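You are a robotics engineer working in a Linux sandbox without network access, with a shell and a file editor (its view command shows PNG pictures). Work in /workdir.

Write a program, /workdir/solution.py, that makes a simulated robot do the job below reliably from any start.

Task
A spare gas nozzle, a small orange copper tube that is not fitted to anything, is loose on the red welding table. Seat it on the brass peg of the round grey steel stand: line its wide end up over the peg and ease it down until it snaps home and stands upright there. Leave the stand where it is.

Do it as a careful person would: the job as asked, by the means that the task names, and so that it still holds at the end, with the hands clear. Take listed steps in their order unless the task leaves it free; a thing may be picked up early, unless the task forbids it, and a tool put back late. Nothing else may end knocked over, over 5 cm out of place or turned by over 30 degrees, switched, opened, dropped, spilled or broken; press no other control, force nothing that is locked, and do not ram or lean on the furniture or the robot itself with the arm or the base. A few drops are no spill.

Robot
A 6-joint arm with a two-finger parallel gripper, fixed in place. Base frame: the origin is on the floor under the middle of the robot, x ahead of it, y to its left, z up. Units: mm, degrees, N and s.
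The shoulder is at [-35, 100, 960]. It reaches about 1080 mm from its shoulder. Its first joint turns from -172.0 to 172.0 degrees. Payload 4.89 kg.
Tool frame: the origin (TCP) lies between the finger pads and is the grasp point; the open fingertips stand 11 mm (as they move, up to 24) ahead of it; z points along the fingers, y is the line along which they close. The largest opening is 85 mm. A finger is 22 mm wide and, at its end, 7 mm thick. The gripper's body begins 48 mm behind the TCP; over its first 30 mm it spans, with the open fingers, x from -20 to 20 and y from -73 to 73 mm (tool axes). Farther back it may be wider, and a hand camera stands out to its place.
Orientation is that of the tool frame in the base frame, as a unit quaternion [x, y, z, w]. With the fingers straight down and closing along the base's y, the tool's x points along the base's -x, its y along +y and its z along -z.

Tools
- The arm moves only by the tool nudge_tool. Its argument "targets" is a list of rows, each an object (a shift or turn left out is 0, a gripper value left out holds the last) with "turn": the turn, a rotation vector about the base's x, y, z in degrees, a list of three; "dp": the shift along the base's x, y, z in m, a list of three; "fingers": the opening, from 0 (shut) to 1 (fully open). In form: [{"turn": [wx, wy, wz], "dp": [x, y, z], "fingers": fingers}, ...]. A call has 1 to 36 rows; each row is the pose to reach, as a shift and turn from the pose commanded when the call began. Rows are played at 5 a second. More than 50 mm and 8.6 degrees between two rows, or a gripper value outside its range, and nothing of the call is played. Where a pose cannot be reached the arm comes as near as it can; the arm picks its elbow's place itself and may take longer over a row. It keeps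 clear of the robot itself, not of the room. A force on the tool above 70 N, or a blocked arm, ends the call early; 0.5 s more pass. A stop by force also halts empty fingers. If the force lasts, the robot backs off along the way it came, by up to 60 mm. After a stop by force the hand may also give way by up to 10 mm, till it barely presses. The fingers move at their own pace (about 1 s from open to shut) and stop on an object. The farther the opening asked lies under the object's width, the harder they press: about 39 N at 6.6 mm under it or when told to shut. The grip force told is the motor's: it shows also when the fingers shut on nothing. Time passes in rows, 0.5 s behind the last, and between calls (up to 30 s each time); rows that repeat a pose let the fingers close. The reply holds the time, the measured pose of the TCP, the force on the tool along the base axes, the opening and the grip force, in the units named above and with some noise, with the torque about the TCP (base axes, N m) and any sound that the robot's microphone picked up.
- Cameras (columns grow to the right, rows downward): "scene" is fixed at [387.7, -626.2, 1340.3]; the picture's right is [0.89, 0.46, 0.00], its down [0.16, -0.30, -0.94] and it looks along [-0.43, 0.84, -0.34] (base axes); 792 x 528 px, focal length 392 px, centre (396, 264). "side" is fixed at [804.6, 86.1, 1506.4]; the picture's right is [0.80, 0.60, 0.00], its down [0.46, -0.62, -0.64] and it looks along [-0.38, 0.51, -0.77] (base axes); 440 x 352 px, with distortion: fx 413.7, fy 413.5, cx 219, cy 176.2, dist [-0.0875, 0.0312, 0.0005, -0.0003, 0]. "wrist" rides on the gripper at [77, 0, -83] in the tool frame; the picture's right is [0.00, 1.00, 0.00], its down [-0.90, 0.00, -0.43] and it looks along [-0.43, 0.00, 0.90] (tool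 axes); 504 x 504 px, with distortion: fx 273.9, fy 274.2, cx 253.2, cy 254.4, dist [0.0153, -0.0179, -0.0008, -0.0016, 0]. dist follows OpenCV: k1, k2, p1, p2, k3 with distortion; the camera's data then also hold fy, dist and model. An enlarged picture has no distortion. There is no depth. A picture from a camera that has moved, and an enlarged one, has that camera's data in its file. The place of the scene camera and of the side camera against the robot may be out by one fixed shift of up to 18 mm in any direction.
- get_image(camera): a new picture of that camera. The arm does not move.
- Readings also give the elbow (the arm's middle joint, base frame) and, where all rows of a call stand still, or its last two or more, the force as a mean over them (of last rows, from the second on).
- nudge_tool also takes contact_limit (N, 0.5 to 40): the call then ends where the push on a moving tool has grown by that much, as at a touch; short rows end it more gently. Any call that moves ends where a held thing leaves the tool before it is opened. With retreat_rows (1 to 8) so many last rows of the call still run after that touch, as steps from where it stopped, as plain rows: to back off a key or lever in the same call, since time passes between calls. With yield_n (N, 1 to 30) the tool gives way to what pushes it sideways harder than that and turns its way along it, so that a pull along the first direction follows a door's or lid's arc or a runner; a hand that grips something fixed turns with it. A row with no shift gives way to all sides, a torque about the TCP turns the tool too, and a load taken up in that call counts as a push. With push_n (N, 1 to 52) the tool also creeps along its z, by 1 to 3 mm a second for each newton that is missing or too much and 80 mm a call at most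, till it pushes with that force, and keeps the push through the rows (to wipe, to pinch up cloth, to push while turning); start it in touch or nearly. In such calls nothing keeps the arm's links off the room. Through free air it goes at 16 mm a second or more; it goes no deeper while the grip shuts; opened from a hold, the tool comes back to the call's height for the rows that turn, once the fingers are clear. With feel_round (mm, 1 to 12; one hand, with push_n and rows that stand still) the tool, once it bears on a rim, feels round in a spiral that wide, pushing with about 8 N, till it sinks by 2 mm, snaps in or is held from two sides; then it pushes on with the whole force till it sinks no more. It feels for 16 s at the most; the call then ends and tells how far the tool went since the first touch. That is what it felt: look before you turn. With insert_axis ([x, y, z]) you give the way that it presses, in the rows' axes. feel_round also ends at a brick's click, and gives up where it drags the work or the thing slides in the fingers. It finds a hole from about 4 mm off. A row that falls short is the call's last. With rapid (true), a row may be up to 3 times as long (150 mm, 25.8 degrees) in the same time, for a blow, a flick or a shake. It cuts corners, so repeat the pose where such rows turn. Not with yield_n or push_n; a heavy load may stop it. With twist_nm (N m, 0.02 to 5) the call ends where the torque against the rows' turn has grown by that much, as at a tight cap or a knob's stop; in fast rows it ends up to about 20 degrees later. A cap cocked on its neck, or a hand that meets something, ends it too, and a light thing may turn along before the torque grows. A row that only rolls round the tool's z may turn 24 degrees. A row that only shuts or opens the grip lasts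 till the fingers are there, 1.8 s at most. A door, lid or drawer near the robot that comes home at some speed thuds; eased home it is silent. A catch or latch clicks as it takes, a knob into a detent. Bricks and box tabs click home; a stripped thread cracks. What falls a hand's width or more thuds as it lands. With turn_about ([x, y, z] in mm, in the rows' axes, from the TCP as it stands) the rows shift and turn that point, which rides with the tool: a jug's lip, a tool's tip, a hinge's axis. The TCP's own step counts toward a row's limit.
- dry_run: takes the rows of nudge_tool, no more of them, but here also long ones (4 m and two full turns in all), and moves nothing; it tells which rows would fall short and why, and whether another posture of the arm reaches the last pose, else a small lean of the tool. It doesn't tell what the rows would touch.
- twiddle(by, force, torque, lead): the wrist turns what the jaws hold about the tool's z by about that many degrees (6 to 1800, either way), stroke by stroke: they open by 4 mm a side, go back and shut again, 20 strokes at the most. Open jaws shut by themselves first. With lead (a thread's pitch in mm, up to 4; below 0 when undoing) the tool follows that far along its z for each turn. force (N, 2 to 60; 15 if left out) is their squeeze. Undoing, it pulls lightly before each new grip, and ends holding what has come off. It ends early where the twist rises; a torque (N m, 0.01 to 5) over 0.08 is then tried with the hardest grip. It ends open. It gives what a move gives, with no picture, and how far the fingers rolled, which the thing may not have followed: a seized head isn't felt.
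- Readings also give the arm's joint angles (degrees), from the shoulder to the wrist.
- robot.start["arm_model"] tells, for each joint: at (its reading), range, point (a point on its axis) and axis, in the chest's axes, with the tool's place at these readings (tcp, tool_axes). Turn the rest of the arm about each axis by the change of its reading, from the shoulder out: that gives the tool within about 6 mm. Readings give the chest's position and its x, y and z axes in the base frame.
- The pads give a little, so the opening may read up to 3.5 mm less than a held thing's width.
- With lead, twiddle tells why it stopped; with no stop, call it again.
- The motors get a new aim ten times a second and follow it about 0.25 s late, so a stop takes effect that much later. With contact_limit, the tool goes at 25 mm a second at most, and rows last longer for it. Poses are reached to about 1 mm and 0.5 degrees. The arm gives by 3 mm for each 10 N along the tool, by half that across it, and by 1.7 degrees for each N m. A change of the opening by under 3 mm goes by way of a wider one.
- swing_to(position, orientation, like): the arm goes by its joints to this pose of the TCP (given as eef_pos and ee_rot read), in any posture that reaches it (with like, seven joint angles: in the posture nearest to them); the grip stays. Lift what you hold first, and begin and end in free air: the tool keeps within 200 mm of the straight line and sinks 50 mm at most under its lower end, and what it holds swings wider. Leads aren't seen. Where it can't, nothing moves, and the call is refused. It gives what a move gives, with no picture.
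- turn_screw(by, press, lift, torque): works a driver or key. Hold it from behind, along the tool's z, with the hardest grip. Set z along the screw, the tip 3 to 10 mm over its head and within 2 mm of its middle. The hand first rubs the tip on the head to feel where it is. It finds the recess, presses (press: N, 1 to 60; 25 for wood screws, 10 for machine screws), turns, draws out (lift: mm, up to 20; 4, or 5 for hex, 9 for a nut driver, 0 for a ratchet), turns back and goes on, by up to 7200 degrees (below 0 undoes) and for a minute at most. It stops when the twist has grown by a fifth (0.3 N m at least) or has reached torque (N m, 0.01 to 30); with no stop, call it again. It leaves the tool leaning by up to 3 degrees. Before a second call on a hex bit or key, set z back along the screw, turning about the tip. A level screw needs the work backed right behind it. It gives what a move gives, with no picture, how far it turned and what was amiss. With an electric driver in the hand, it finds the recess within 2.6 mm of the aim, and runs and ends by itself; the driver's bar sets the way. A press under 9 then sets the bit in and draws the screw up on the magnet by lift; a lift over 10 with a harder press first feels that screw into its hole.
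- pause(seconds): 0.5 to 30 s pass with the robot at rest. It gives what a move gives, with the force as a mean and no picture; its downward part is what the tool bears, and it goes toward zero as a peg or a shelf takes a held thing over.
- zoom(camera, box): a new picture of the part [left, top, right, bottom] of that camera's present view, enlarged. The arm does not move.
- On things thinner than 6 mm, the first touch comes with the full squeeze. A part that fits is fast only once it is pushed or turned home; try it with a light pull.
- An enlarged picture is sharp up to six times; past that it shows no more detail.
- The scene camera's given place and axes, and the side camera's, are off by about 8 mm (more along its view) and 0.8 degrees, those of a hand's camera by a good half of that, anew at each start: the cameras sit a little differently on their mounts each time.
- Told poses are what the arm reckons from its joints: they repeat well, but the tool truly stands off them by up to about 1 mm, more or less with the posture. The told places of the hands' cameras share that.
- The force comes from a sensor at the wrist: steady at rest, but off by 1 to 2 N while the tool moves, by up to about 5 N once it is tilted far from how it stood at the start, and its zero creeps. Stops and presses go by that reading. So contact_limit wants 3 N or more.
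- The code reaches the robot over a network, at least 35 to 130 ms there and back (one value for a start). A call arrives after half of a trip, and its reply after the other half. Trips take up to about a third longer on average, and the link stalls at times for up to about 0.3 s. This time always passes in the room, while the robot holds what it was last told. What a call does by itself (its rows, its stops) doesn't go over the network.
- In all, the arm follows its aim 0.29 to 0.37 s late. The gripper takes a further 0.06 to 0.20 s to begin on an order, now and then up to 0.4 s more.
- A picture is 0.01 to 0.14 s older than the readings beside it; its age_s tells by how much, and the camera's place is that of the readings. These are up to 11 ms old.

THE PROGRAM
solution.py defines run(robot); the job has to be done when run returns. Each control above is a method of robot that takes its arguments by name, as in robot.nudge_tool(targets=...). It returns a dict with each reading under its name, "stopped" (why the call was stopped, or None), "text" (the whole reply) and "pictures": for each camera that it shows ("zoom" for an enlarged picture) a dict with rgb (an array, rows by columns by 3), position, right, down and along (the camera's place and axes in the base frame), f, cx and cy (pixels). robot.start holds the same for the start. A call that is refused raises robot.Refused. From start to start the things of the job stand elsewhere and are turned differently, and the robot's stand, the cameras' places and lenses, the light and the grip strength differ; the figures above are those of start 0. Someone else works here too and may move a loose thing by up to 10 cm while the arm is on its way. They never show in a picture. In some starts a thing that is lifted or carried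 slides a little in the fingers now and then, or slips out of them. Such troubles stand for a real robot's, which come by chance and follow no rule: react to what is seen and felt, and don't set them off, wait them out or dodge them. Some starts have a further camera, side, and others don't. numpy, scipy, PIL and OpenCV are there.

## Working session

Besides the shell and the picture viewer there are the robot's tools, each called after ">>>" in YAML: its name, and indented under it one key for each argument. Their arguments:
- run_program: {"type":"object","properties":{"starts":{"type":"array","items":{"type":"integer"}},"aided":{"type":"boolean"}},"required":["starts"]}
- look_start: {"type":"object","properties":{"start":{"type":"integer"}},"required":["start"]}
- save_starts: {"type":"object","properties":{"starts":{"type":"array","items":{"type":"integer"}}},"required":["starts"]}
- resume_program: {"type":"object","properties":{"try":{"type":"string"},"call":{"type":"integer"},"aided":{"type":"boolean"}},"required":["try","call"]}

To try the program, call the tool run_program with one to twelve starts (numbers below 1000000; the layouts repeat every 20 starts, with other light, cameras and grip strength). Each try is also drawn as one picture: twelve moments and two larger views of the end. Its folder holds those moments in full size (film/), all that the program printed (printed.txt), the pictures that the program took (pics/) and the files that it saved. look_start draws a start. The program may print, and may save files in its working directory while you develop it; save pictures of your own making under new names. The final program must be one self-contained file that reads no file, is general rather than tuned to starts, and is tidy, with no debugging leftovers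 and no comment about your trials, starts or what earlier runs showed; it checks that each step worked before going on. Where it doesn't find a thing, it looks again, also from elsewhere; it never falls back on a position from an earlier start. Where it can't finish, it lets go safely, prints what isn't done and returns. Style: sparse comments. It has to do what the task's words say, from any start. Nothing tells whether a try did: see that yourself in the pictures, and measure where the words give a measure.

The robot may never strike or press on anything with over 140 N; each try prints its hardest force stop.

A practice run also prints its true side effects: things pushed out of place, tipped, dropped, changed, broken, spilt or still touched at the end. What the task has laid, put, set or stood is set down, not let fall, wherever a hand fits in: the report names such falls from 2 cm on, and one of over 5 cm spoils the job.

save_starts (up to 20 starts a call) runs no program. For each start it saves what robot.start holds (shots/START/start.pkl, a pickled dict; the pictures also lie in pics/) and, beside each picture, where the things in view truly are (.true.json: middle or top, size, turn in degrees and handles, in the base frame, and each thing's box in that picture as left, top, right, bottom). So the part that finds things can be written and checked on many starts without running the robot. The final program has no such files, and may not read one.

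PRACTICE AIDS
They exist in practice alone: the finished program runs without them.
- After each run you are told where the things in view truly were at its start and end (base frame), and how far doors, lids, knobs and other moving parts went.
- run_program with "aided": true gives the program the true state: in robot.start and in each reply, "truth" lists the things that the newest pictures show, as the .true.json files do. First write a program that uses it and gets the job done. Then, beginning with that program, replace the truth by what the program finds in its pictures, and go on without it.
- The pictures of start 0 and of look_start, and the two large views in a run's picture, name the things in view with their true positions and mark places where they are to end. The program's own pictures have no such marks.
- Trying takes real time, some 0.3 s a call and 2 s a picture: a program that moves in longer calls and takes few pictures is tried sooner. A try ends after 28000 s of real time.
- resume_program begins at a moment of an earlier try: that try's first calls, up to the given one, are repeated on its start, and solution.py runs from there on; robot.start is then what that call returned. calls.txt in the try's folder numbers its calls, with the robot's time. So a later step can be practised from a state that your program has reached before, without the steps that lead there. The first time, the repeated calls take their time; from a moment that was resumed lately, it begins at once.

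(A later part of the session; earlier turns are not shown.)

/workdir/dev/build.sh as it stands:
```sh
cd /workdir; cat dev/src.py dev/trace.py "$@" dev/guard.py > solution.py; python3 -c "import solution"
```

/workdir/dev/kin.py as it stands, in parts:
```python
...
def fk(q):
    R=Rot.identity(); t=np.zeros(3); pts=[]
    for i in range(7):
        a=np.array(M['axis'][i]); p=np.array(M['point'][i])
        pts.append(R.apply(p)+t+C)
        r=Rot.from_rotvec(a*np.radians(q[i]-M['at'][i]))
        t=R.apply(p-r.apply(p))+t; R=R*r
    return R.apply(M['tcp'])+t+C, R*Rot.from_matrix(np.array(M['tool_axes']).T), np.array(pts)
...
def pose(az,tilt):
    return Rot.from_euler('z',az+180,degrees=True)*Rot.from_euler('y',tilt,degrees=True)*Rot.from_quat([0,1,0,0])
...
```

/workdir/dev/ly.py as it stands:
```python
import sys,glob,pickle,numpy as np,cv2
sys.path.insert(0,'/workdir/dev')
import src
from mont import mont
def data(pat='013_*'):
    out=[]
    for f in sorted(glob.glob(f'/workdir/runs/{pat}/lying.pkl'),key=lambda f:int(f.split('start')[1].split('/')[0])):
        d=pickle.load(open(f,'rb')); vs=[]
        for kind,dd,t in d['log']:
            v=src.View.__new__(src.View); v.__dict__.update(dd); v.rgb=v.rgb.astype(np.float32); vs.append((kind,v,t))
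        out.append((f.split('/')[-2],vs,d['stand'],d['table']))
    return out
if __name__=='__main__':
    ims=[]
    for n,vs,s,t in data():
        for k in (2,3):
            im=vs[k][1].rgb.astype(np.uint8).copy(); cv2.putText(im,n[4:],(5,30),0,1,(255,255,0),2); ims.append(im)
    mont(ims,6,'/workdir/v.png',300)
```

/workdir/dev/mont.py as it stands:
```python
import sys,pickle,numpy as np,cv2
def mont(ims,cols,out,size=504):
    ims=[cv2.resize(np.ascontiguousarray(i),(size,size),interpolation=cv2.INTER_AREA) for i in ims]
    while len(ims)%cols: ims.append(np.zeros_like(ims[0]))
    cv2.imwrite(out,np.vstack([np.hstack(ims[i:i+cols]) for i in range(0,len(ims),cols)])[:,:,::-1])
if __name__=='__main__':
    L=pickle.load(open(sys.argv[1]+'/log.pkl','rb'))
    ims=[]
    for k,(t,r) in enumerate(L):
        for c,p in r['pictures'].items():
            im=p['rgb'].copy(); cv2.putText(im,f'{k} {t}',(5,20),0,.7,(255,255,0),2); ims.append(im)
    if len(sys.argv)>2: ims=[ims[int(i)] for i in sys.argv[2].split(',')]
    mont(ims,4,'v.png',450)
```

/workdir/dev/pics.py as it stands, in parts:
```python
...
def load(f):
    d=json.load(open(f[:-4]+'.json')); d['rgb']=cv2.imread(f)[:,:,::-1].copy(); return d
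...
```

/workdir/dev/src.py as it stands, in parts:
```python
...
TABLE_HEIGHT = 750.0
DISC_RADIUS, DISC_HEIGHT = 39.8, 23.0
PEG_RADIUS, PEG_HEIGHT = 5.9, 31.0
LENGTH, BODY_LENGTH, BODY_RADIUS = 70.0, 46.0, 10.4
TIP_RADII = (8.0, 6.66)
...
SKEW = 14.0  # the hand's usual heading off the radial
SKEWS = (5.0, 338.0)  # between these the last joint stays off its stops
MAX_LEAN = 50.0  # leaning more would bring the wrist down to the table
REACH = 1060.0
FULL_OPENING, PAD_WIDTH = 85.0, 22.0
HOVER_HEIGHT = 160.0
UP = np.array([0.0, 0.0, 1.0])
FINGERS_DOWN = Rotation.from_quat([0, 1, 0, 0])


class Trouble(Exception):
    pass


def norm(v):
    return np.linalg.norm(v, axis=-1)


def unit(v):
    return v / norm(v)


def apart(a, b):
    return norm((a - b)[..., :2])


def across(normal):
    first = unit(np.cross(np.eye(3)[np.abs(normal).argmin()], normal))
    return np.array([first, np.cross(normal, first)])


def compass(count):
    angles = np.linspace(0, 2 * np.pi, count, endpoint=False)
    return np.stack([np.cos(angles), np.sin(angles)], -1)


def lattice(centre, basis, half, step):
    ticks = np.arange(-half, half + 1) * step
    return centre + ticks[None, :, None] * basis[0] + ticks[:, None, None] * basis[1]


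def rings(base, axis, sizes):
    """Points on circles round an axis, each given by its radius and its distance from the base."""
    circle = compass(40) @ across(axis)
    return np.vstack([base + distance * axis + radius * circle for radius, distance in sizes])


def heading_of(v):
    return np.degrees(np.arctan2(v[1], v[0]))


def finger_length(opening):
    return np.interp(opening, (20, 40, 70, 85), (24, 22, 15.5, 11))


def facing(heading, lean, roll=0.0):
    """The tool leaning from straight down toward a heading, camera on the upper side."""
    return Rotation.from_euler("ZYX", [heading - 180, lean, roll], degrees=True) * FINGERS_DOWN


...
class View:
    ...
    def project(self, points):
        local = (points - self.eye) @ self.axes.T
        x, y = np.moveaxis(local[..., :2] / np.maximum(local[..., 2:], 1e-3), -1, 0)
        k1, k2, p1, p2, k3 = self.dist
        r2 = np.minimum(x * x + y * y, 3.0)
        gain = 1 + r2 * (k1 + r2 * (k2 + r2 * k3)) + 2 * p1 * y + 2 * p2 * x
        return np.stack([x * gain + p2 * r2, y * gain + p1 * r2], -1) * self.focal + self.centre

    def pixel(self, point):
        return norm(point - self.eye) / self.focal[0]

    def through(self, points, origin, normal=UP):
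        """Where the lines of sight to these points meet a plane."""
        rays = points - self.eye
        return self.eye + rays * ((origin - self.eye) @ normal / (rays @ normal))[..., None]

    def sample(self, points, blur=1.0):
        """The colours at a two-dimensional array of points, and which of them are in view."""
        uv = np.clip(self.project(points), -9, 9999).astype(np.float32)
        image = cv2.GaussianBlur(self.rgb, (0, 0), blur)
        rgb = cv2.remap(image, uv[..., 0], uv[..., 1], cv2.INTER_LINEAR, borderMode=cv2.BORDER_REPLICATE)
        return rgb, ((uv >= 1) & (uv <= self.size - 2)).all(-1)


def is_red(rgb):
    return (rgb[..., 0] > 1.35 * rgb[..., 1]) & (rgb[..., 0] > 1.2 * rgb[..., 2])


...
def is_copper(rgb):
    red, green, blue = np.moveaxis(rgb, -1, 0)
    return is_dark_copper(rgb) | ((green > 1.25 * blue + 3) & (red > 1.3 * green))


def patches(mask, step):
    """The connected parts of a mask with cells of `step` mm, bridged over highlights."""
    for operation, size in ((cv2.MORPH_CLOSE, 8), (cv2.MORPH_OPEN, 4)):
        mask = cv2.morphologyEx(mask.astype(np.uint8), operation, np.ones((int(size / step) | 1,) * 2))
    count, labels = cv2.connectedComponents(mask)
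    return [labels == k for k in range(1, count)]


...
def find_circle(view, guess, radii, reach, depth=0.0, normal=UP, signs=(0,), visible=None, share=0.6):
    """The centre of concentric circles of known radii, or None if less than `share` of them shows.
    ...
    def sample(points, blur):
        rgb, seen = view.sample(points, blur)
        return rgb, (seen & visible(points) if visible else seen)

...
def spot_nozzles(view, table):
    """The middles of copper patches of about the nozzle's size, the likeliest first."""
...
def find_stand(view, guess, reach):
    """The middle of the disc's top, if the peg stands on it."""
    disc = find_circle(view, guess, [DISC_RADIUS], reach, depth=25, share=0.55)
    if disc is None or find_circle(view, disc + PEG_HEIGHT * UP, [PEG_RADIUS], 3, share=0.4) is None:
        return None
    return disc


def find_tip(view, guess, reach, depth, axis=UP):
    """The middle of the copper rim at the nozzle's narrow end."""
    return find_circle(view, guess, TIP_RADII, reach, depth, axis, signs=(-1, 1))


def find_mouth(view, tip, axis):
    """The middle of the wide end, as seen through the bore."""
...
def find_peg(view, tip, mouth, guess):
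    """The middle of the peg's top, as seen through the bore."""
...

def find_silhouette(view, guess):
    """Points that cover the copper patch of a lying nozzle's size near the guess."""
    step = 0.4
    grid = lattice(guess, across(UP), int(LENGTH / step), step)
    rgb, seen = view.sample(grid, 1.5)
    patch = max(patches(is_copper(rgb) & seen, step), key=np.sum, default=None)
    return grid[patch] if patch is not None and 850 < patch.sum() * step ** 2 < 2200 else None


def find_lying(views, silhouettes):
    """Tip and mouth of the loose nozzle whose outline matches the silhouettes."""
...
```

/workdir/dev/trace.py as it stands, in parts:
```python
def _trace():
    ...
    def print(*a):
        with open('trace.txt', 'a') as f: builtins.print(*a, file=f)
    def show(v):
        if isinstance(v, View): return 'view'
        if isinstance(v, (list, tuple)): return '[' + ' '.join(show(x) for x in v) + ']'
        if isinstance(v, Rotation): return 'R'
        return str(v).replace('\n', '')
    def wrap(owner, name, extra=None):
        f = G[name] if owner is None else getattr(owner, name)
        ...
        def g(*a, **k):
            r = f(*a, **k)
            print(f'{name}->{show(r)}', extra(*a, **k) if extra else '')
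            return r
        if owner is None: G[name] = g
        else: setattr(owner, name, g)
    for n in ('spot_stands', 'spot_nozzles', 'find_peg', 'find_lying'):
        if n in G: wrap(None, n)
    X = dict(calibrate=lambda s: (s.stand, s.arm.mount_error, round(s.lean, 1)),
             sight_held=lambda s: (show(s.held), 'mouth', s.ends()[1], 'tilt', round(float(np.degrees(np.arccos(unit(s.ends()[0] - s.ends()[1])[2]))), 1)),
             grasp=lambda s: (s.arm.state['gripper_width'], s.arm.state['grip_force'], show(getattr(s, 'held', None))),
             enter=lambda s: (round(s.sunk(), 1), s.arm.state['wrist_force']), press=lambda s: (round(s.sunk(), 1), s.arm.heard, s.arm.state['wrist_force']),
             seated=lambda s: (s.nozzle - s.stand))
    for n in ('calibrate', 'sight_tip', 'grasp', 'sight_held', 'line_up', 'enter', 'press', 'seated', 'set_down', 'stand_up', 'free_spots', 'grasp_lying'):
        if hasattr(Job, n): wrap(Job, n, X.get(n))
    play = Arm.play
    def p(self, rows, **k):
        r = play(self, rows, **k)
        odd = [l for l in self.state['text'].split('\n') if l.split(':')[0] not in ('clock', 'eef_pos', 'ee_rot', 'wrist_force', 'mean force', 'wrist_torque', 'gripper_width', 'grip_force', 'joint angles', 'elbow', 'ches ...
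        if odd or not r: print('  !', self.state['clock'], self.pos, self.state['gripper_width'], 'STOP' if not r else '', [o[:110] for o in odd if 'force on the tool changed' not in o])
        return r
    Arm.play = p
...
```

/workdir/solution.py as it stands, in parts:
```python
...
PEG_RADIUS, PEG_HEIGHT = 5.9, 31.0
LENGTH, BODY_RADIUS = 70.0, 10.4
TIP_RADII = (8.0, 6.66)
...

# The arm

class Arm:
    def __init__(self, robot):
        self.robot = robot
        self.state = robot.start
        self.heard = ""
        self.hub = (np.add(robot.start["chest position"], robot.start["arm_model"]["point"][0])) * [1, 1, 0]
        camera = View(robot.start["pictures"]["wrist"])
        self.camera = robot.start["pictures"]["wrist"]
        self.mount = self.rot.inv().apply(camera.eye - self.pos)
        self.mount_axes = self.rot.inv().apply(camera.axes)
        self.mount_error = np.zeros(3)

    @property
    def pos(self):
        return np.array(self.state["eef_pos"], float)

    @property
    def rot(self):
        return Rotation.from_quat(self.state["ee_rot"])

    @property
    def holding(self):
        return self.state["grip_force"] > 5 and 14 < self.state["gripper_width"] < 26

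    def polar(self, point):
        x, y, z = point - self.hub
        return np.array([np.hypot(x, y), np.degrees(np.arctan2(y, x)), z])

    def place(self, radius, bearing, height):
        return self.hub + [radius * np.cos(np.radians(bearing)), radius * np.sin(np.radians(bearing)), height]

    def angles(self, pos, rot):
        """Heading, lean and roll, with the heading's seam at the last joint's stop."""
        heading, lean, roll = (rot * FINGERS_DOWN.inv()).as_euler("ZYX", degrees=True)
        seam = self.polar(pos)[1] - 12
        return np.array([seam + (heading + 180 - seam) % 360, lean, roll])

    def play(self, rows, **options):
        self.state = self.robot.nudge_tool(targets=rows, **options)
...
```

View /workdir/v.png

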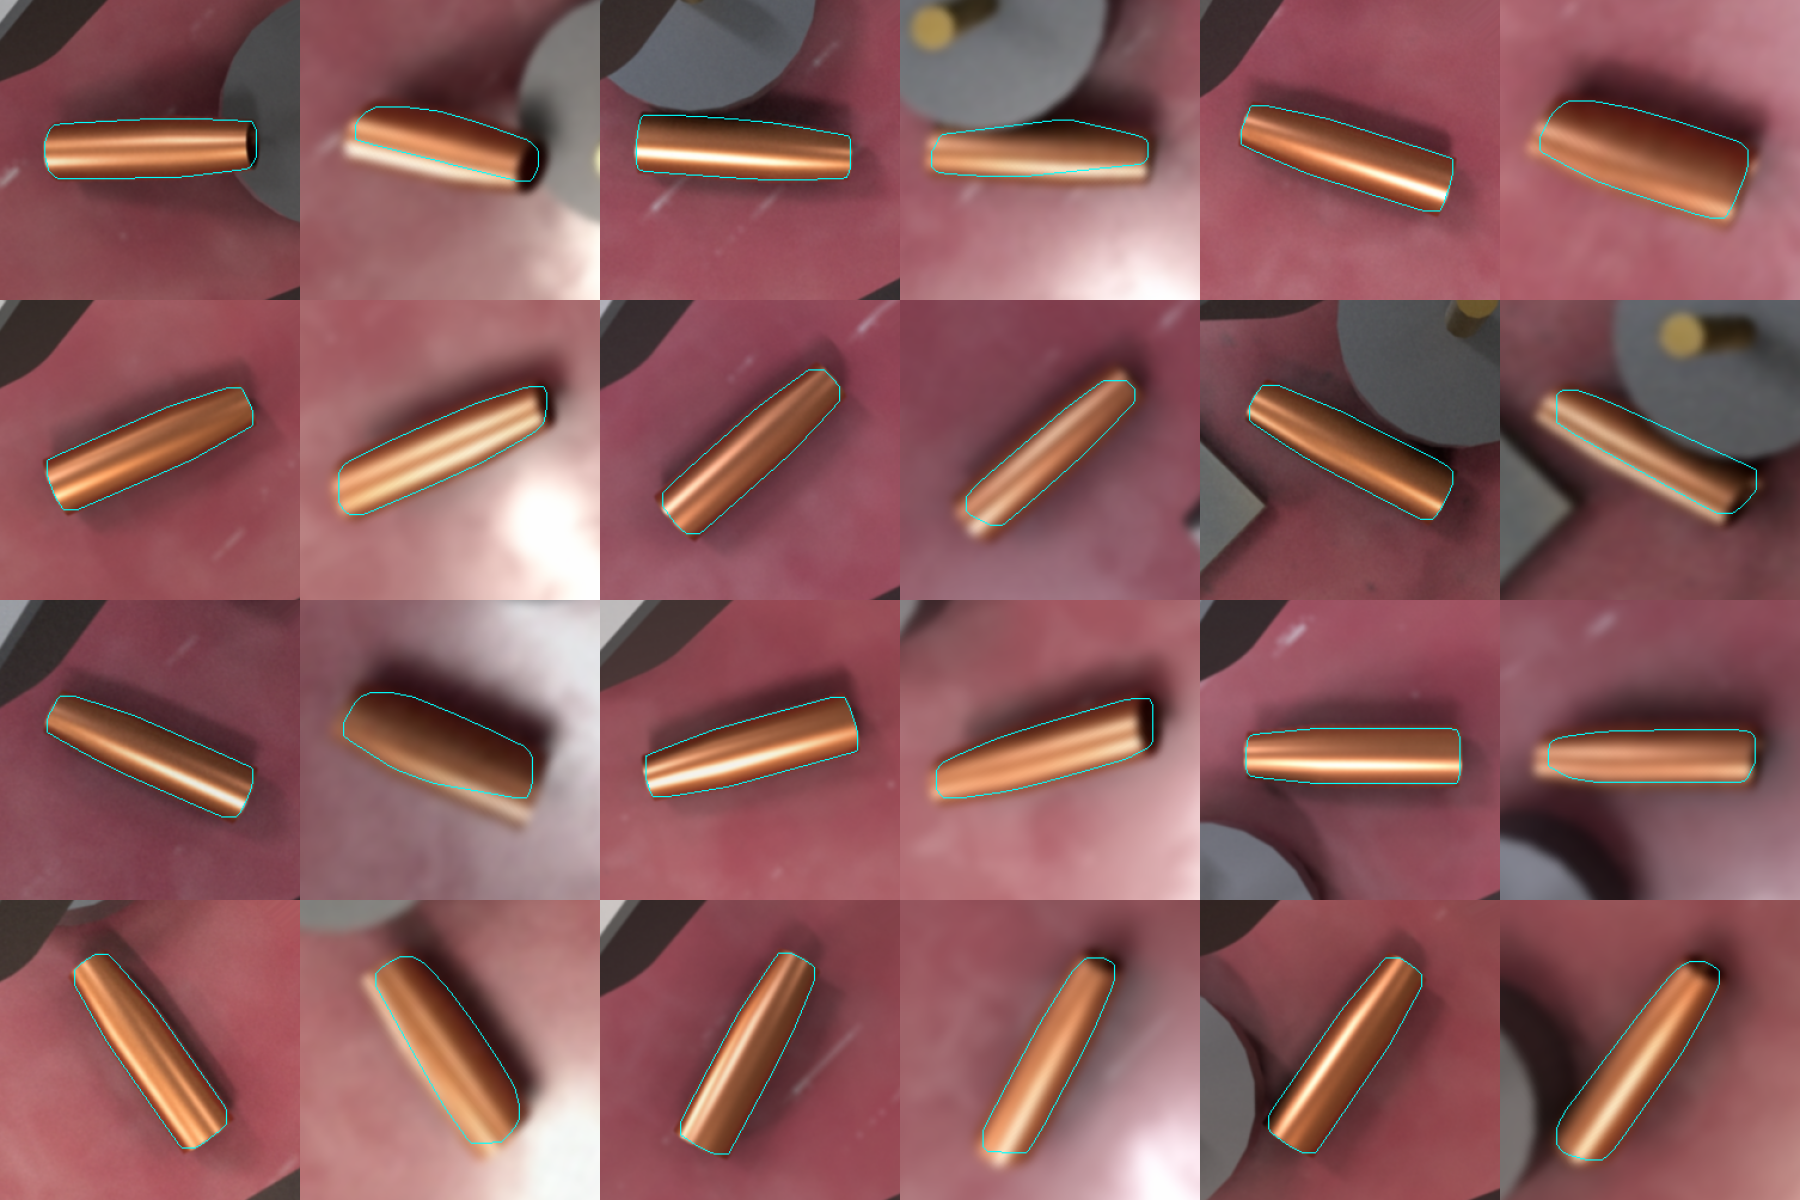

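```bash
cd /workdir && python3 - <<'EOF'
h=open('dev/head.py').read()
h=h[:h.index('def find_silhouette')]
h=h.replace('((cv2.MORPH_CLOSE, 8), (cv2.MORPH_OPEN, 4))','((cv2.MORPH_CLOSE, 8), (cv2.MORPH_OPEN, 2.5))')
h=h.replace('LENGTH, BODY_LENGTH, BODY_RADIUS = 70.0, 46.0, 10.4','LENGTH, BODY_RADIUS = 70.0, 10.4')
h+='''def find_lying(view, guess, stand):
    """Tip and mouth of a loose nozzle that lies on the table, on the disc or against it."""
    step = 0.4
    grid = lattice(guess, across(UP), int(LENGTH / step), step)
    rgb, seen = view.sample(grid, 1.5)
    patch = max(patches(is_copper(rgb) & seen, step), key=np.sum, default=None)
    if patch is None or patch.sum() * step ** 2 < 800:
        return None
    middle = grid[patch].mean(0)
    frame = np.linalg.svd(grid[patch] - middle, full_matrices=False)[2]
    along, side, _ = frame @ (grid[patch] - middle).T
    if not (60 < np.ptp(along) < 82 and 17 < np.ptp(side) < 26):
        return None
    ends = np.array([along.min(), along.max()])
    widths = [np.ptp(side[np.abs(along - end) < 7]) for end in ends]
    if not 1.2 < np.ptp(widths) < 7:
        return None
    ends = middle + np.outer(ends[np.argsort(widths)], frame[0])

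    # A nozzle that is fitted to a torch has no bare table at its wide end.
    beyond = lattice(ends[1] + 9 * unit(ends[1] - ends[0]), across(UP), 2, 2.0)
    if np.mean(is_red(view.sample(beyond)[0]) | (apart(beyond, stand) < DISC_RADIUS + 12)) < 0.3:
        return None

    share = np.linspace(0, 1, 71)
    line = view.through(ends[0] + np.outer(share, ends[1] - ends[0]), stand + BODY_RADIUS * UP)
    borne = share[apart(line, stand) < DISC_RADIUS]
    if len(borne) == 0:
        lifts = np.zeros(2)
    elif borne.max() < 0.5:
        lifts = np.array([1 / (1 - borne.max()), 0])
    elif borne.min() > 0.5:
        lifts = np.array([0, 1 / borne.min()])
    else:
        lifts = np.ones(2)
    heights = stand[2] + BODY_RADIUS + DISC_HEIGHT * (lifts - 1)
    return np.array([view.through(end, height * UP) for end, height in zip(ends, heights)])


'''
open('dev/head.py','w').write(h)
open('dev/src.py','w').write(h.replace("    if not 1.2 < np.ptp(widths)","    print(np.ptp(along).round(1),np.ptp(side).round(1),np.array(widths),end=' ')\n    if not 1.2 < np.ptp(widths)"))
EOF
cat > dev/t_lying.py <<'EOF'
import sys,time; sys.path.insert(0,'dev')
from ly import *
from src import *
np.set_printoptions(precision=1,suppress=True,linewidth=200)
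for n,vs,S,T in data(*sys.argv[1:]):
    t=vs[2][2][0]; N=np.array(t['centre'])
    g=spot_nozzles(vs[0][1],T)
    guess=np.append(g[0][:2],T+10.4)
    for k in (2,3):
        e=find_lying(vs[k][1],guess,S)
        print(n,len(g),None if e is None else (e.mean(0)-N,e[:,2],round(heading_of(e[1]-e[0])),round(norm(e[0]-e[1]),1)),t['tilt'])
EOF
python3 dev/t_lying.py | sed 's/array//g;s/np.float64//g'
```

```text
74.6 20.7 [19.2 16.8] 013_start0 1 (([-0.4,  1.4,  2.2]), ([787.4, 761. ]), 89, (76.3)) 68
75.7 20.7 [16.9 18.8] 013_start0 1 (([0.1, 1.9, 2. ]), ([786.9, 761. ]), 89, (75.9)) 68
72.1 19.8 [14.9 19.4] 013_start2 1 (([-0.2,  2. ,  0. ]), ([760., 760.]), 94, (72.1)) 90
72.4 19.6 [15.  19.1] 013_start2 1 (([-0.4,  1.8,  0. ]), ([760., 760.]), 94, (72.4)) 90
71.8 19.8 [19.7 15.5] 013_start3 1 (([1.9, 1.2, 0.5]), ([760.5, 760.5]), -72, (71.8)) 90
72.8 19.8 [19.6 15.7] 013_start3 1 (([1.5, 0.8, 0.5]), ([760.5, 760.5]), -72, (72.8)) 90
72.4 19.6 [15.4 19.5] 013_start4 1 (([-1.3, -0.3, -0.6]), ([759.4, 759.4]), 66, (72.4)) 90
72.9 19.6 [15.4 19.3] 013_start4 1 (([-1.5, -0.5, -0.6]), ([759.4, 759.4]), 66, (72.9)) 90
71.6 19.1 [15.1 18.7] 013_start6 1 (([-0.2, -0.9,  0.1]), ([760.1, 760.1]), 48, (71.6)) 90
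72.0 19.2 [15.1 18.7] 013_start6 1 (([-0.2, -1.2,  0.1]), ([760.1, 760.1]), 48, (72.0)) 90
72.4 20.2 [15.6 19.9] 013_start7 1 (([-0.3, -0. ,  1.1]), ([761.1, 761.1]), -62, (72.4)) 90
72.8 20.2 [15.4 19.7] 013_start7 1 (([ 0.4, -0.1,  1.1]), ([761.1, 761.1]), -62, (72.8)) 90
71.9 19.3 [15.3 19.1] 013_start8 1 (([1.3, 0.1, 0.3]), ([760.3, 760.3]), -66, (71.9)) 90
72.5 19.2 [15.  19.1] 013_start8 1 (([ 1.3, -0.5,  0.3]), ([760.3, 760.3]), -66, (72.5)) 90
72.3 19.7 [19.6 15.7] 013_start12 1 (([ 0. , -0.2,  0.6]), ([760.6, 760.6]), -105, (72.3)) 90
72.7 19.6 [19.4 15.5] 013_start12 1 (([-0.4, -0.6,  0.6]), ([760.6, 760.6]), -105, (72.7)) 90
71.6 18.4 [18.  15.2] 013_start13 1 (([ 2. , -1.2,  0.4]), ([760.4, 760.4]), -90, (71.6)) 90
72.0 18.8 [18.4 14.8] 013_start13 1 (([ 1.7, -1.4,  0.4]), ([760.4, 760.4]), -90, (72.0)) 90
72.3 19.9 [15.7 19.8] 013_start14 1 (([-0.2,  0.6,  1.3]), ([761.3, 761.3]), -35, (72.3)) 90
72.8 19.8 [15.8 19.7] 013_start14 1 None 90
71.8 19.6 [15.4 19.2] 013_start15 1 (([ 0.9, -0. , -0.3]), ([759.7, 759.7]), 28, (71.8)) 90
72.4 19.5 [15.4 19.2] 013_start15 1 (([ 1.7,  0.2, -0.3]), ([759.7, 759.7]), 28, (72.4)) 90
72.6 20.1 [16. 20.] 013_start16 1 (([1.3, 0.8, 1.2]), ([761.2, 761.2]), 34, (72.6)) 90
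73.3 20.0 [15.9 19.8] 013_start16 1 (([1.9, 0.7, 1.2]), ([761.2, 761.2]), 34, (73.3)) 90
```

```bash
cd /workdir && python3 - <<'EOF'
h=open('dev/head.py').read()
h=h.replace('''    return np.array([view.through(end, height * UP) for end, height in zip(ends, heights)])
''','''    tip, mouth = (view.through(end, height * UP) for end, height in zip(ends, heights))
    return (tip + mouth) / 2 + np.outer([0.5, -0.5], LENGTH * unit(tip - mouth))
''')
h=h.replace('''def rings(base, axis, sizes):
    """Points on circles round an axis, each given by its radius and its distance from the base."""
    circle = compass(40) @ across(axis)
    return np.vstack([base + distance * axis + radius * circle for radius, distance in sizes])
''','''def rings(radii, heights):
    return np.array([[r * c, r * s, z] for r in radii for z in heights for c, s in compass(40)])
''')
h=h.replace('''def finger_length(opening):
''','''def finger_length(opening):
    """How far the fingertips stand ahead of the TCP."""
''')
tail='''# The arm

class Arm:
    def __init__(self, robot):
        self.robot = robot
        self.state = robot.start
        self.heard = ""
        self.shoulder = np.add(robot.start["chest position"], robot.start["arm_model"]["point"][0])
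        self.hub = self.shoulder * [1, 1, 0]
        self.camera = robot.start["pictures"]["wrist"]
        view = View(self.camera)
        self.mount = self.rot.inv().apply(view.eye - self.pos)
        self.mount_axes = self.rot.inv().apply(view.axes)
        self.mount_error = np.zeros(3)

    @property
    def pos(self):
        return np.array(self.state["eef_pos"], float)

    @property
    def rot(self):
        return Rotation.from_quat(self.state["ee_rot"])

    @property
    def holding(self):
        return self.state["grip_force"] > 5 and self.state["gripper_width"] > 12

    def polar(self, point):
        return np.array([apart(point, self.hub), heading_of(point - self.hub), point[2]])

    def place(self, radius, bearing, height):
        return self.hub + [radius * np.cos(np.radians(bearing)), radius * np.sin(np.radians(bearing)), height]

    def angles(self, pos, rot):
        """Skew, lean and roll, with the skew's seam between the last joint's stops."""
        heading, lean, roll = (rot * FINGERS_DOWN.inv()).as_euler("ZYX", degrees=True)
        seam = (sum(SKEWS) - 360) / 2
        return np.array([seam + (heading + 180 - self.polar(pos)[1] - seam) % 360, lean, roll])

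    def attitude(self, point, skew, lean, roll=0.0):
        return facing(self.polar(point)[1] + skew, lean, roll)

    def slack(self, pos, rot):
        """How much farther the arm could stretch at this pose."""
        fingers = rot.apply(UP)
        wrist = pos - HAND_LENGTH * fingers - self.shoulder
        side = np.arctan2(wrist[1], wrist[0]) + np.arccos(min(WRIST_OFFSET / norm(wrist[:2]), 1))
        normal = np.array([np.cos(side), np.sin(side), 0])
        return ARM_LENGTH - norm(wrist - WRIST_OFFSET * normal + WRIST_LINK * unit(np.cross(normal, fingers)))

    def can_reach(self, pos, rot):
        return SKEWS[0] <= self.angles(pos, rot)[0] <= SKEWS[1] and self.slack(pos, rot) > 0

    def row(self, pos, rot):
        """The row for a pose, drawn in toward the robot if it is out of reach."""
        pos = self.place(*self.polar(pos) + [min(self.slack(pos, rot), 0), 0, 0])
        return {"dp": ((pos - self.pos) / 1000).tolist(), "turn": (rot * self.rot.inv()).as_rotvec(degrees=True).tolist()}

    def play(self, rows, **options):
        self.state = self.robot.nudge_tool(targets=rows, **options)
        self.heard += str(self.state.get("heard", ""))
        return not self.state["stopped"]

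    def move(self, pos, rot=None, step=35.0, **options):
        """Go to a pose, along an arc round the robot; False if the arm was stopped on the way."""
        rot = self.rot if rot is None else rot
        first = np.append(self.polar(self.pos), self.angles(self.pos, self.rot))
        change = np.append(self.polar(pos), self.angles(pos, rot)) - first
        way = norm(np.array([change[0], np.radians(change[1]) * max(first[0], first[0] + change[0]), change[2]]))
        count = int(max(way / step, norm(change[3:] + [change[1], 0, 0]) / 6.5)) + 1
        path = [first + change * t for t in np.append(np.arange(1, count + 1) / count, 1)]
        poses = [(self.place(r, b, z), facing(b + skew, lean, roll)) for r, b, z, skew, lean, roll in path]
        return all(self.play([self.row(*pose) for pose in poses[k:k + 36]], **options) for k in range(0, len(poses), 36))

    def reach(self, pos, rot=None, within=3.0, **options):
        """Move, and correct until the pose is reached."""
        rot = self.rot if rot is None else rot
        for _ in range(3):
            if not self.move(pos, rot, **options):
                return False
            if norm(self.pos - pos) < within:
                break
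        return norm(self.pos - pos) < 3

    def rise(self, height):
        if self.pos[2] < height - 3:
            self.move(np.append(self.pos[:2], height), step=12)

    def lower(self, distance, limit):
        """Go straight down, but stop at a push of `limit`."""
        depths = np.linspace(0, distance, int(np.clip(distance / 2, 1, 35)) + 1)[1:]
        return self.play([{"dp": [0, 0, -depth / 1000]} for depth in depths], contact_limit=limit)

    def fingers(self, opening):
        self.play([{"fingers": opening / FULL_OPENING}] * 3)

    def look(self):
        picture = self.robot.get_image(camera="wrist")["pictures"]["wrist"]
        return View(picture, self.rot.apply(self.mount_error))

    def zoom(self, point, radius):
        """An enlarged wrist picture of the surroundings of a point."""
        right, down, along = self.rot.apply(self.mount_axes)
        eye = self.pos + self.rot.apply(self.mount + self.mount_error)
        whole = View(dict(self.camera, position=eye, right=right, down=down, along=along))
        half = int(np.clip(1.25 * radius / whole.pixel(point), 42, whole.size.min() // 2))
        u, v = (int(c) for c in np.clip(whole.project(point), half, whole.size - half))
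        reply = self.robot.zoom(camera="wrist", box=[u - half, v - half, u + half, v + half])
        return View(reply["pictures"]["zoom"], self.rot.apply(self.mount_error))


# The job

class Job:
    """`stand` is the middle of the disc's top. `nozzle` holds the tip (the narrow end) and the
    mouth as last known, and `held` the same two points in the tool's frame."""

    def __init__(self, robot):
        self.robot = robot
        self.arm = Arm(robot)
        self.table = TABLE_HEIGHT
        self.lean = 43.0
        self.opening = FULL_OPENING
        self.stand = self.nozzle = self.held = None
        self.ground = lattice(self.arm.hub + self.table * UP, across(UP), int(REACH / CELL), CELL)
        self.bare = np.zeros(self.ground.shape[:2], bool)
        self.stand_shape = np.vstack([rings(np.linspace(10, DISC_RADIUS, 7), (0, -11)),
                                      rings([PEG_RADIUS], np.linspace(8, PEG_HEIGHT, 4))])

    @property
    def peg(self):
        return self.stand + PEG_HEIGHT * UP

    def attitude(self, point):
        return self.arm.attitude(point, SKEW, self.lean)

    def hover(self, point, height=HOVER_HEIGHT, rot=None):
        self.arm.rise(self.table + min(height, HOVER_HEIGHT))
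        return self.arm.reach(np.append(point[:2], self.table + height), self.attitude(point) if rot is None else rot)

    # Finding things

    def table_bearings(self):
        """Bearings that cover the red table's reachable part, as the fixed cameras show it."""
        bearings = np.arange(-150, 151, 5)
        ground = np.array([[self.arm.place(r, b, self.table) for r in range(450, int(REACH), 20)] for b in bearings])
        red = np.zeros(ground.shape[:2], bool)
        for picture in self.robot.start["pictures"].values():
            rgb, seen = View(picture).sample(ground)
            red |= is_red(rgb) & seen
        area = red.sum(1)
        if area.max() < 5:
            return self.arm.polar(self.arm.pos)[1] + np.array([0, -35, 35])
        low, high = bearings[area >= 0.25 * area.max()][[0, -1]]
        cover = np.linspace(low, high, 2 * int(np.ceil((high - low + 1) / 35)) + 1)[1::2]
        return sorted(cover, key=lambda b: abs(b - self.arm.polar(self.arm.pos)[1]))

    def viewpoints(self, near):
        """Radius, bearing and height over the table of the places to look from."""
        if near is not None:
            radius, bearing, _ = self.arm.polar(near)
            yield max(radius - 170, 480), bearing, HOVER_HEIGHT
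            yield max(radius - 250, 480), bearing + 6, 250
        for radius, height, offset in ((550, 250, 0), (700, 250, 15), (480, 320, -15)):
            for bearing in self.table_bearings():
                yield radius, bearing + offset, height

    def look(self):
        """A wrist picture; it also adds to the map of bare table."""
        view = self.arm.look()
        rgb, seen = view.sample(self.ground)
        self.bare |= is_red(rgb) & seen
        return view

    def search(self, name, spot, confirm, near):
        for radius, bearing, height in self.viewpoints(near):
            self.hover(self.arm.place(radius, bearing, 0), height)
            for guess in spot(self.look(), self.table):
                found = confirm(guess) if apart(guess, self.arm.hub) < REACH + 30 else None
                if found is not None:
                    return found
        raise Trouble(f"the {name} was not found within reach")

    def locate_stand(self):
        def confirm(guess):
            return find_stand(self.arm.zoom(guess, DISC_RADIUS + 25), guess, 10)

        self.stand = self.search("stand", spot_stands, confirm, self.stand)

    def calibrate(self):
        """Sight the stand from three sides; that gives its place and the camera's true mount."""
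        arm = self.arm
        equations, sightings = [np.hstack([np.zeros((3, 3)), 0.02 * np.eye(3)])], [np.zeros(3)]
        for skew, lean in ((6, 43), (38, 43), (SKEW, 60)):
            rot = arm.attitude(self.stand, skew, lean)
            arm.move(self.stand + rot.apply(85 * unit(arm.mount)), rot)
            disc = find_stand(arm.zoom(self.stand, DISC_RADIUS + 15), self.stand, 25)
            if disc is None:
                return False
            equations.append(np.hstack([np.eye(3), -arm.rot.as_matrix()]))
            sightings.append(disc)
        equations, sightings = np.vstack(equations), np.concatenate(sightings)
        fit = np.linalg.lstsq(equations, sightings, rcond=None)[0]
        if np.abs(equations @ fit - sightings).max() > 1.2 or norm(fit[3:]) > 20:
            return False
        self.stand, arm.mount_error = fit[:3], fit[3:]
        self.table = self.stand[2] - DISC_HEIGHT
        x, _, z = arm.mount + arm.mount_error
        self.lean = np.clip(np.degrees(np.arctan2(x, -z)), 39, 49)
        return True

    def measure_stand(self):
        for _ in range(4):
            self.locate_stand()
            if self.calibrate():
                return
        raise Trouble("the stand could not be measured")

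    def sight_upright(self, tip, reach, depth=12):
        tip = find_tip(self.arm.zoom(tip, TIP_RADII[0] + reach), tip, reach, depth)
        return None if tip is None or tip[2] < self.table + LENGTH - 6 else np.array([tip, tip - LENGTH * UP])

    def sight_nozzle(self, guess):
        """Look straight down on a place where the nozzle may stand or lie."""
        x, y, _ = guess
        self.hover(guess)
        nozzle = self.sight_upright(np.array([x, y, self.table + LENGTH + 15]), 30, 30)
        if nozzle is None:
            guess = np.array([x, y, self.table + BODY_RADIUS])
            nozzle = find_lying(self.arm.zoom(guess, LENGTH), guess, self.stand)
        return nozzle

    def locate_nozzle(self):
        near = self.stand if self.nozzle is None else self.nozzle.mean(0)
        nozzle = None if self.nozzle is None else self.sight_nozzle(near)
        self.nozzle = self.search("nozzle", spot_nozzles, self.sight_nozzle, near) if nozzle is None else nozzle

    @property
    def upright(self):
        return unit(self.nozzle[0] - self.nozzle[1])[2] > 0.9

    @property
    def on_peg(self):
        return self.upright and apart(self.nozzle[0], self.stand) < 14 and self.nozzle[1, 2] < self.peg[2]

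    # Picking up and putting down

    def fits(self, pos, rot, width, opening):
        """Whether the hand can get to a pose and close to a width there without touching the stand."""
        if not self.arm.can_reach(pos, rot) or not self.arm.can_reach(pos + 100 * UP, rot):
            return False
        points = rot.inv().apply(self.stand + self.stand_shape - pos)
        x, y, z = np.abs(points[:, 0]) - 2, np.abs(points[:, 1]) - 2, points[:, 2] - 2
        in_hand = ((z < finger_length(width)) & (x < np.interp(z, (-90, -48, -14), (45, 20, PAD_WIDTH / 2)))
                   & (y < np.interp(z, (-55, 0), (73, opening / 2 + 8))) & ((y > width / 2 - 5) | (z < -45)))
        return not (in_hand | (norm(points - self.arm.mount) < 40)).any()

    def upright_grips(self):
        """Poses for the hand round the upright nozzle, the best first."""
        base = np.append((self.stand if self.on_peg else self.nozzle[1])[:2], self.nozzle[1, 2])
        for height, skew, opening in product((45, 51, 58), (SKEW, 45, 80, 320, 285), (55, 36)):
            pos, rot = base + height * UP, self.arm.attitude(base, skew, self.lean)
            if self.fits(pos, rot, 2 * BODY_RADIUS, opening):
                yield pos, rot, 2 * BODY_RADIUS, opening, self.nozzle

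    def lying_grips(self, nozzle, ways):
        """The same for a lying nozzle, with the pose that the closing fingers will give it.

        Each way is the hand's heading against the line from tip to mouth, and its lean.
        """
        tip, mouth = nozzle
        for (turn, lean), twist in product(ways, (0, 7, -7, 14, -14)):
            rot = facing(heading_of(mouth - tip) + turn + twist, lean)
            endwise = turn % 180 != 0
            width = LENGTH if endwise else 2 * BODY_RADIUS
            corner = rot.apply([-np.sign(lean) * PAD_WIDTH / 2, 0, finger_length(width)])
            choices = [(35, FULL_OPENING)] if endwise else product((35, 25, 15), (45, 32))
            for station, opening in choices:
                point = mouth + station * unit(tip - mouth)
                pos = point - 7.5 * UP - corner
                if self.fits(pos, rot, width, opening):
                    aligned = point + Rotation.from_euler("z", twist, degrees=True).apply(nozzle - point)
                    yield pos, rot, width, opening, aligned

    def grasp(self):
        """Come down round the nozzle and shut the fingers; True if it is held."""
        arm = self.arm
        grips = self.upright_grips() if self.upright else self.lying_grips(self.nozzle, [STANDING_WAY, *OTHER_WAYS])
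        grip = next(grips, None)
        if grip is None:
            raise Trouble("the nozzle is where the hand cannot take it")
        pos, rot, width, self.opening, nozzle = grip
        if not self.hover(pos, pos[2] - self.table + 100, rot):
            return False
        arm.fingers(self.opening)
        for height, options in ((55, {"step": 15}), (0, {"step": 8, "contact_limit": 6})):
            if not arm.reach(pos + height * UP, rot, **options):
                return False
            if self.upright and not self.on_peg:
                seen = self.sight_upright(nozzle[0], 12)
                if seen is None:
                    return False
                pos, nozzle = pos + (seen - nozzle)[0], seen
        arm.reach(pos, rot, within=0.7, step=3, contact_limit=6)
        arm.fingers(width + 8)
        arm.fingers(0)
        self.nozzle, self.held = nozzle, arm.rot.inv().apply(nozzle - arm.pos)
        return arm.holding and abs(arm.state["gripper_width"] - width) < 5

    def ends(self):
        return self.arm.pos + self.arm.rot.apply(self.held)

    def free_spots(self):
        """Points of bare table with room round them, the nearest first."""
        bare = cv2.morphologyEx(self.bare.astype(np.uint8), cv2.MORPH_CLOSE, np.ones((3, 3)))
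        room = CELL * cv2.distanceTransform(bare, cv2.DIST_L2, 5)
        spots = self.ground[::2, ::2][((room > 60) & (apart(self.ground, self.stand) > 110))[::2, ::2]]
        spots[:, 2] = self.table
        return spots[np.argsort(apart(spots, self.arm.pos))]

    def resting_poses(self):
        """Poses that stand the held nozzle on a free spot, or else lay it so that the next grip can."""
        arm = self.arm
        axis = unit(self.held[0] - self.held[1])
        standing_lean = np.degrees(np.arctan2(axis[0], -axis[2]))
        skew, lean, _ = arm.angles(arm.pos, arm.rot)
        for spot in self.free_spots():
            if abs(standing_lean) < MAX_LEAN and abs(axis[1]) < 0.5:
                rot = arm.attitude(spot, SKEW if standing_lean > 0 else 180, standing_lean)
                yield spot - rot.apply(self.held[1]), rot
                continue
            for other in sorted(range(10, 340, 15), key=lambda other: abs(other - skew)):
                rot = arm.attitude(spot, other, lean)
                ends = rot.apply(self.held)
                pos = spot - np.append(ends.mean(0)[:2], ends[:, 2].min() - BODY_RADIUS)
                if arm.slack(pos, rot) > 0 and any(self.lying_grips((pos + ends), [STANDING_WAY])):
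                    yield pos, rot

    def put_down(self):
        """Take the held nozzle to a free spot and lower it until it touches."""
        arm = self.arm
        if not arm.holding:
            return
        width = arm.state["gripper_width"]
        pos, rot = next((pose for pose in self.resting_poses() if self.fits(*pose, width, self.opening)), (None, None))
        if pos is None:
            raise Trouble("no free spot for the nozzle was found")
        height = self.table + (HOVER_HEIGHT if apart(arm.pos, self.stand) < 60 else 110)
        arm.rise(height)
        if arm.holding and arm.reach(np.append(pos[:2], height), rot, step=15):
            arm.lower(arm.pos[2] - pos[2] + 3, 4)

    def release(self):
        self.arm.fingers(self.opening)
        self.arm.rise(self.table + HOVER_HEIGHT)
        self.arm.fingers(FULL_OPENING)
        self.held = None

    # Seating

    def sight_held(self):
        """Measure how the nozzle sits in the fingers; gives the picture, or None."""
        arm = self.arm
        if not arm.holding:
            return None
        tip, mouth = self.ends()
        view = arm.zoom(tip, 14)
        for reach in (10, 2):
            tip = find_tip(view, tip, reach, 2 * reach, unit(tip - mouth))
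            mouth = None if tip is None else find_mouth(view, tip, unit(tip - mouth))
            if mouth is None:
                return None
        self.held = arm.rot.inv().apply([tip - arm.pos, mouth - arm.pos])
        return view

    def bring(self, target, rot=None, **options):
        """Put the held nozzle's mouth at a point, with its axis upright."""
        rot = self.arm.rot if rot is None else rot
        axis = rot.apply(unit(self.held[0] - self.held[1]))
        tilt = np.cross(axis, UP)
        if norm(tilt) > np.radians(1.5):
            rot = Rotation.from_rotvec(unit(tilt) * np.arccos(axis[2])) * rot
        return self.arm.reach(target - rot.apply(self.held[1]), rot, **options)

    def carry(self):
        """Lift the nozzle and take it over the peg, checking the grip after each leg."""
        over = self.peg + 20 * UP
        start = np.append(self.ends()[1, :2], over[2])
        short = over + (start - over) * 65 / max(apart(start, over), 65)
        legs = ((start, None, {"step": 12}),
                (short, self.attitude(short), {"step": 15}),
                (over, self.attitude(over), {"step": 10, "contact_limit": 6}))
        return all(self.bring(point, rot, **options) and self.sight_held() for point, rot, options in legs)

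    def line_up(self):
        """Centre the mouth just over the peg, as seen through the bore."""
        for _ in range(5):
            view = self.sight_held()
            tip, mouth = self.ends()
            peg = None if view is None else find_peg(view, tip, mouth, self.peg)
            if peg is None:
                return False
            self.stand = peg - PEG_HEIGHT * UP
            if apart(mouth, peg) < 0.6 and mouth[2] < peg[2] + 8:
                break
            self.bring(peg + 5 * UP, within=0.4, step=6)
        return True

    def sunk(self):
        return self.peg[2] - self.ends()[1, 2]

    def enter(self):
        self.arm.lower(10 - self.sunk(), 4)
        return self.arm.holding and self.sunk() > 6

    def thread(self):
        """Get the held nozzle's mouth over the peg's end."""
        for _ in range(3):
            if not self.carry():
                return False
            if self.line_up():
                if self.enter():
                    return True
            elif self.sight_held():
                self.locate_stand()
        return False

    def press(self):
        """Ease the nozzle down, with more force each time, until it snaps."""
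        self.arm.heard = ""
        for limit in (12, 20, 30):
            self.arm.lower(max(PEG_HEIGHT - self.sunk(), 0) + limit, limit)
            if self.arm.heard or not self.arm.holding:
                break

    def seated(self):
        """Whether the tip shows straight over the disc's middle, a nozzle's length above it."""
        self.hover(self.stand, self.nozzle[0, 2] - self.table + 50)
        disc = find_circle(self.arm.zoom(self.stand, DISC_RADIUS + 15), self.stand, [DISC_RADIUS], 15, depth=8)
        nozzle = self.sight_upright(self.nozzle[0], 10)
        if disc is None or nozzle is None:
            return False
        self.stand, self.nozzle = disc, nozzle
        return norm(nozzle[1] - disc) < 3

    def do(self):
        self.measure_stand()
        for _ in range(ATTEMPTS):
            self.locate_nozzle()
            if self.on_peg and self.seated():
                return
            if self.grasp():
                if self.on_peg or (self.upright and self.thread()):
                    self.press()
                else:
                    self.put_down()
                self.nozzle = self.ends()
            self.release()
        raise Trouble("it did not go home in any attempt")

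    def let_go(self):
        """Leave a held nozzle on the table or on whatever is under it, and draw the hand away."""
        if self.held is not None and self.arm.holding:
            try:
                self.put_down()
            except Trouble:
                self.arm.lower(self.ends()[:, 2].min() - self.table, 4)
        self.release()


def run(robot):
    job = Job(robot)
    try:
        job.do()
        job.arm.rise(job.table + 250)
        print("The nozzle is seated on the peg.")
    except (Trouble, robot.Refused) as trouble:
        print(f"Not done, the nozzle is not seated: {trouble}")
        job.let_go()
'''
h=h.replace('''REACH = 1060.0
FULL_OPENING, PAD_WIDTH = 85.0, 22.0
HOVER_HEIGHT = 160.0
''','''REACH = 1060.0
ARM_LENGTH, WRIST_OFFSET, WRIST_LINK, HAND_LENGTH = 812.0, 133.0, 100.0, 242.0
FULL_OPENING, PAD_WIDTH = 85.0, 22.0

HOVER_HEIGHT = 160.0
CELL = 10.0
ATTEMPTS = 14
STANDING_WAY = (0, 47)  # from this grip on a lying nozzle, a quarter turn stands it up
OTHER_WAYS = list(product((0, 180, 90, 270), (0, 25, 47)))
''')
open('dev/src.py','w').write(h+tail)
t=open('dev/trace.py').read()
t=t.replace("'sight_tip', ","'sight_upright', ").replace("'set_down', 'stand_up', 'free_spots', 'grasp_lying'","'put_down', 'carry', 'thread'")
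t=t.replace("seated=lambda s: (s.nozzle - s.stand))","seated=lambda s: (s.nozzle[1] - s.stand), put_down=lambda s: (show(s.ends()), s.arm.angles(s.arm.pos, s.arm.rot), s.arm.state['wrist_force'], s.arm.state['gripper_width']))")
t=t.replace("grasp=lambda s: (s.arm.state['gripper_width'],","grasp=lambda s: (s.arm.pos, s.arm.angles(s.arm.pos, s.arm.rot), s.opening, s.arm.state['gripper_width'],")
t=t.replace("return str(v).replace('\\n', '')","return ' '.join(str(v).split())").replace("extra(*a, **k) if extra else ''","show(extra(*a, **k)) if extra else ''")
open('dev/trace.py','w').write(t)
EOF
sh dev/build.sh; python3 - <<'EOF'
import sys,pickle; sys.path.insert(0,'/workdir/dev')
from src import *
from kin import fk
class R: start=pickle.load(open('/workdir/shots/0/start.pkl','rb'))
j=Job(R)
for q in ([30,70,0,20,90,90,0],[30,70,0,12,140,120,0],[30,70,0,12,40,50,0],[30,70,0,2,90,90,0]):
    p,r,_=fk(np.array(q,float)); print(j.arm.slack(p,r))
EOF
```

```text
7.302435464833479
-0.6701806006311699
-0.5766314370426926
-4.967790404197558
```

>>> run_program:
  starts: [44,54,56,64,65,69,53,43]

```text
start 44: the program ran to its end; ended at 67 s after 48 calls; force stops 0; side effects: none; picture: runs/014_start44/film.png
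truly, at the start (base frame, mm): nozzle stand middle [467.0, 588.0, 777.0], turned 146.0 degrees
truly, at the end (base frame, mm): nozzle stand middle [467.0, 588.0, 777.0], turned 146.0 degrees; new gas nozzle middle [467.0, 588.0, 808.0], turned -35.0 degrees
The nozzle is seated on the peg.

start 54: the program ran to its end; ended at 63 s after 45 calls; force stops 0; side effects: none; picture: runs/014_start54/film.png
truly, at the start (base frame, mm): nozzle stand middle [633.0, 504.0, 777.0], turned 10.0 degrees; new gas nozzle middle [742.0, 460.0, 785.0], turned -45.0 degrees
truly, at the end (base frame, mm): nozzle stand middle [633.0, 504.0, 777.0], turned 10.0 degrees; new gas nozzle middle [633.0, 504.0, 808.0], turned -38.0 degrees
The nozzle is seated on the peg.

start 56: the program ran to its end; ended at 62 s after 43 calls; force stops 0; side effects: none; picture: runs/014_start56/film.png
truly, at the start (base frame, mm): nozzle stand middle [645.0, 641.0, 777.0], turned 52.0 degrees
truly, at the end (base frame, mm): nozzle stand middle [645.0, 641.0, 777.0], turned 52.0 degrees; new gas nozzle middle [645.0, 641.0, 808.0], turned -47.0 degrees
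The nozzle is seated on the peg.

start 64: the program ran to its end; ended at 70 s after 52 calls; force stops 0; side effects: none; picture: runs/014_start64/film.png
truly, at the start (base frame, mm): nozzle stand middle [467.0, 588.0, 777.0], turned 146.0 degrees; new gas nozzle middle [742.0, 530.0, 785.0], turned -45.0 degrees
truly, at the end (base frame, mm): nozzle stand middle [467.0, 588.0, 777.0], turned 146.0 degrees; new gas nozzle middle [467.0, 588.0, 808.0], turned -28.0 degrees
The nozzle is seated on the peg.

start 65: the program ran to its end; ended at 93 s after 66 calls; force stops 0; side effects: none; picture: runs/014_start65/film.png
truly, at the start (base frame, mm): nozzle stand middle [595.0, 672.0, 777.0], turned 5.0 degrees
truly, at the end (base frame, mm): nozzle stand middle [596.0, 672.0, 777.0], turned 5.0 degrees; new gas nozzle middle [595.0, 672.0, 808.0], turned -43.0 degrees; thick test plate middle [531.0, 1022.0, 762.0], turned -42.0 degrees; thin test plate middle [530.0, 1028.0, 769.0], turned -50.0 degrees; welded test plate middle [547.0, 1035.0, 774.0], turned -7.0 degrees
The nozzle is seated on the peg.

start 69: the program ran to its end; ended at 88 s after 59 calls; force stops 0; side effects: none; picture: runs/014_start69/film.png
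truly, at the start (base frame, mm): nozzle stand middle [711.0, 682.0, 777.0], turned 139.0 degrees
truly, at the end (base frame, mm): nozzle stand middle [711.0, 682.0, 777.0], turned 139.0 degrees; new gas nozzle middle [711.0, 682.0, 808.0], turned -43.0 degrees; welded test plate middle [547.0, 1035.0, 774.0], turned -7.0 degrees
The nozzle is seated on the peg.

start 53: the program ran to its end; ended at 67 s after 49 calls; force stops 0; side effects: none; picture: runs/014_start53/film.png
truly, at the start (base frame, mm): nozzle stand middle [845.0, 640.0, 777.0], turned 142.0 degrees
truly, at the end (base frame, mm): nozzle stand middle [845.0, 641.0, 777.0], turned 142.0 degrees; new gas nozzle middle [845.0, 640.0, 808.0], turned -47.0 degrees
The nozzle is seated on the peg.

start 43: the program ran to its end; ended at 365 s after 212 calls; force stops 0; side effects: none; picture: runs/014_start43/film.png
truly, at the start (base frame, mm): nozzle stand middle [716.0, 538.0, 777.0], turned -61.0 degrees; thin test plate middle [530.0, 675.0, 769.0], turned -50.0 degrees; thick test plate middle [531.0, 668.0, 762.0], turned -42.0 degrees; welded test plate middle [546.0, 681.0, 774.0], turned -7.0 degrees; steel base plate middle [430.0, 726.0, 754.0], turned -45.0 degrees
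truly, at the end (base frame, mm): nozzle stand middle [716.0, 539.0, 777.0], turned -61.0 degrees; new gas nozzle middle [716.0, 538.0, 808.0], turned -55.0 degrees; welded test plate middle [546.0, 681.0, 774.0], turned -7.0 degrees; thin test plate middle [530.0, 675.0, 769.0], turned -50.0 degrees; thick test plate middle [531.0, 668.0, 762.0], turned -42.0 degrees; steel base plate middle [430.0, 726.0, 754.0], turned -45.0 degrees
truly, parts that move: torch trigger slides from 0 (shut) to 5 (open) mm: -0 at the start, -0 to -0 on the way, -0 at the end
The nozzle is seated on the peg.
```

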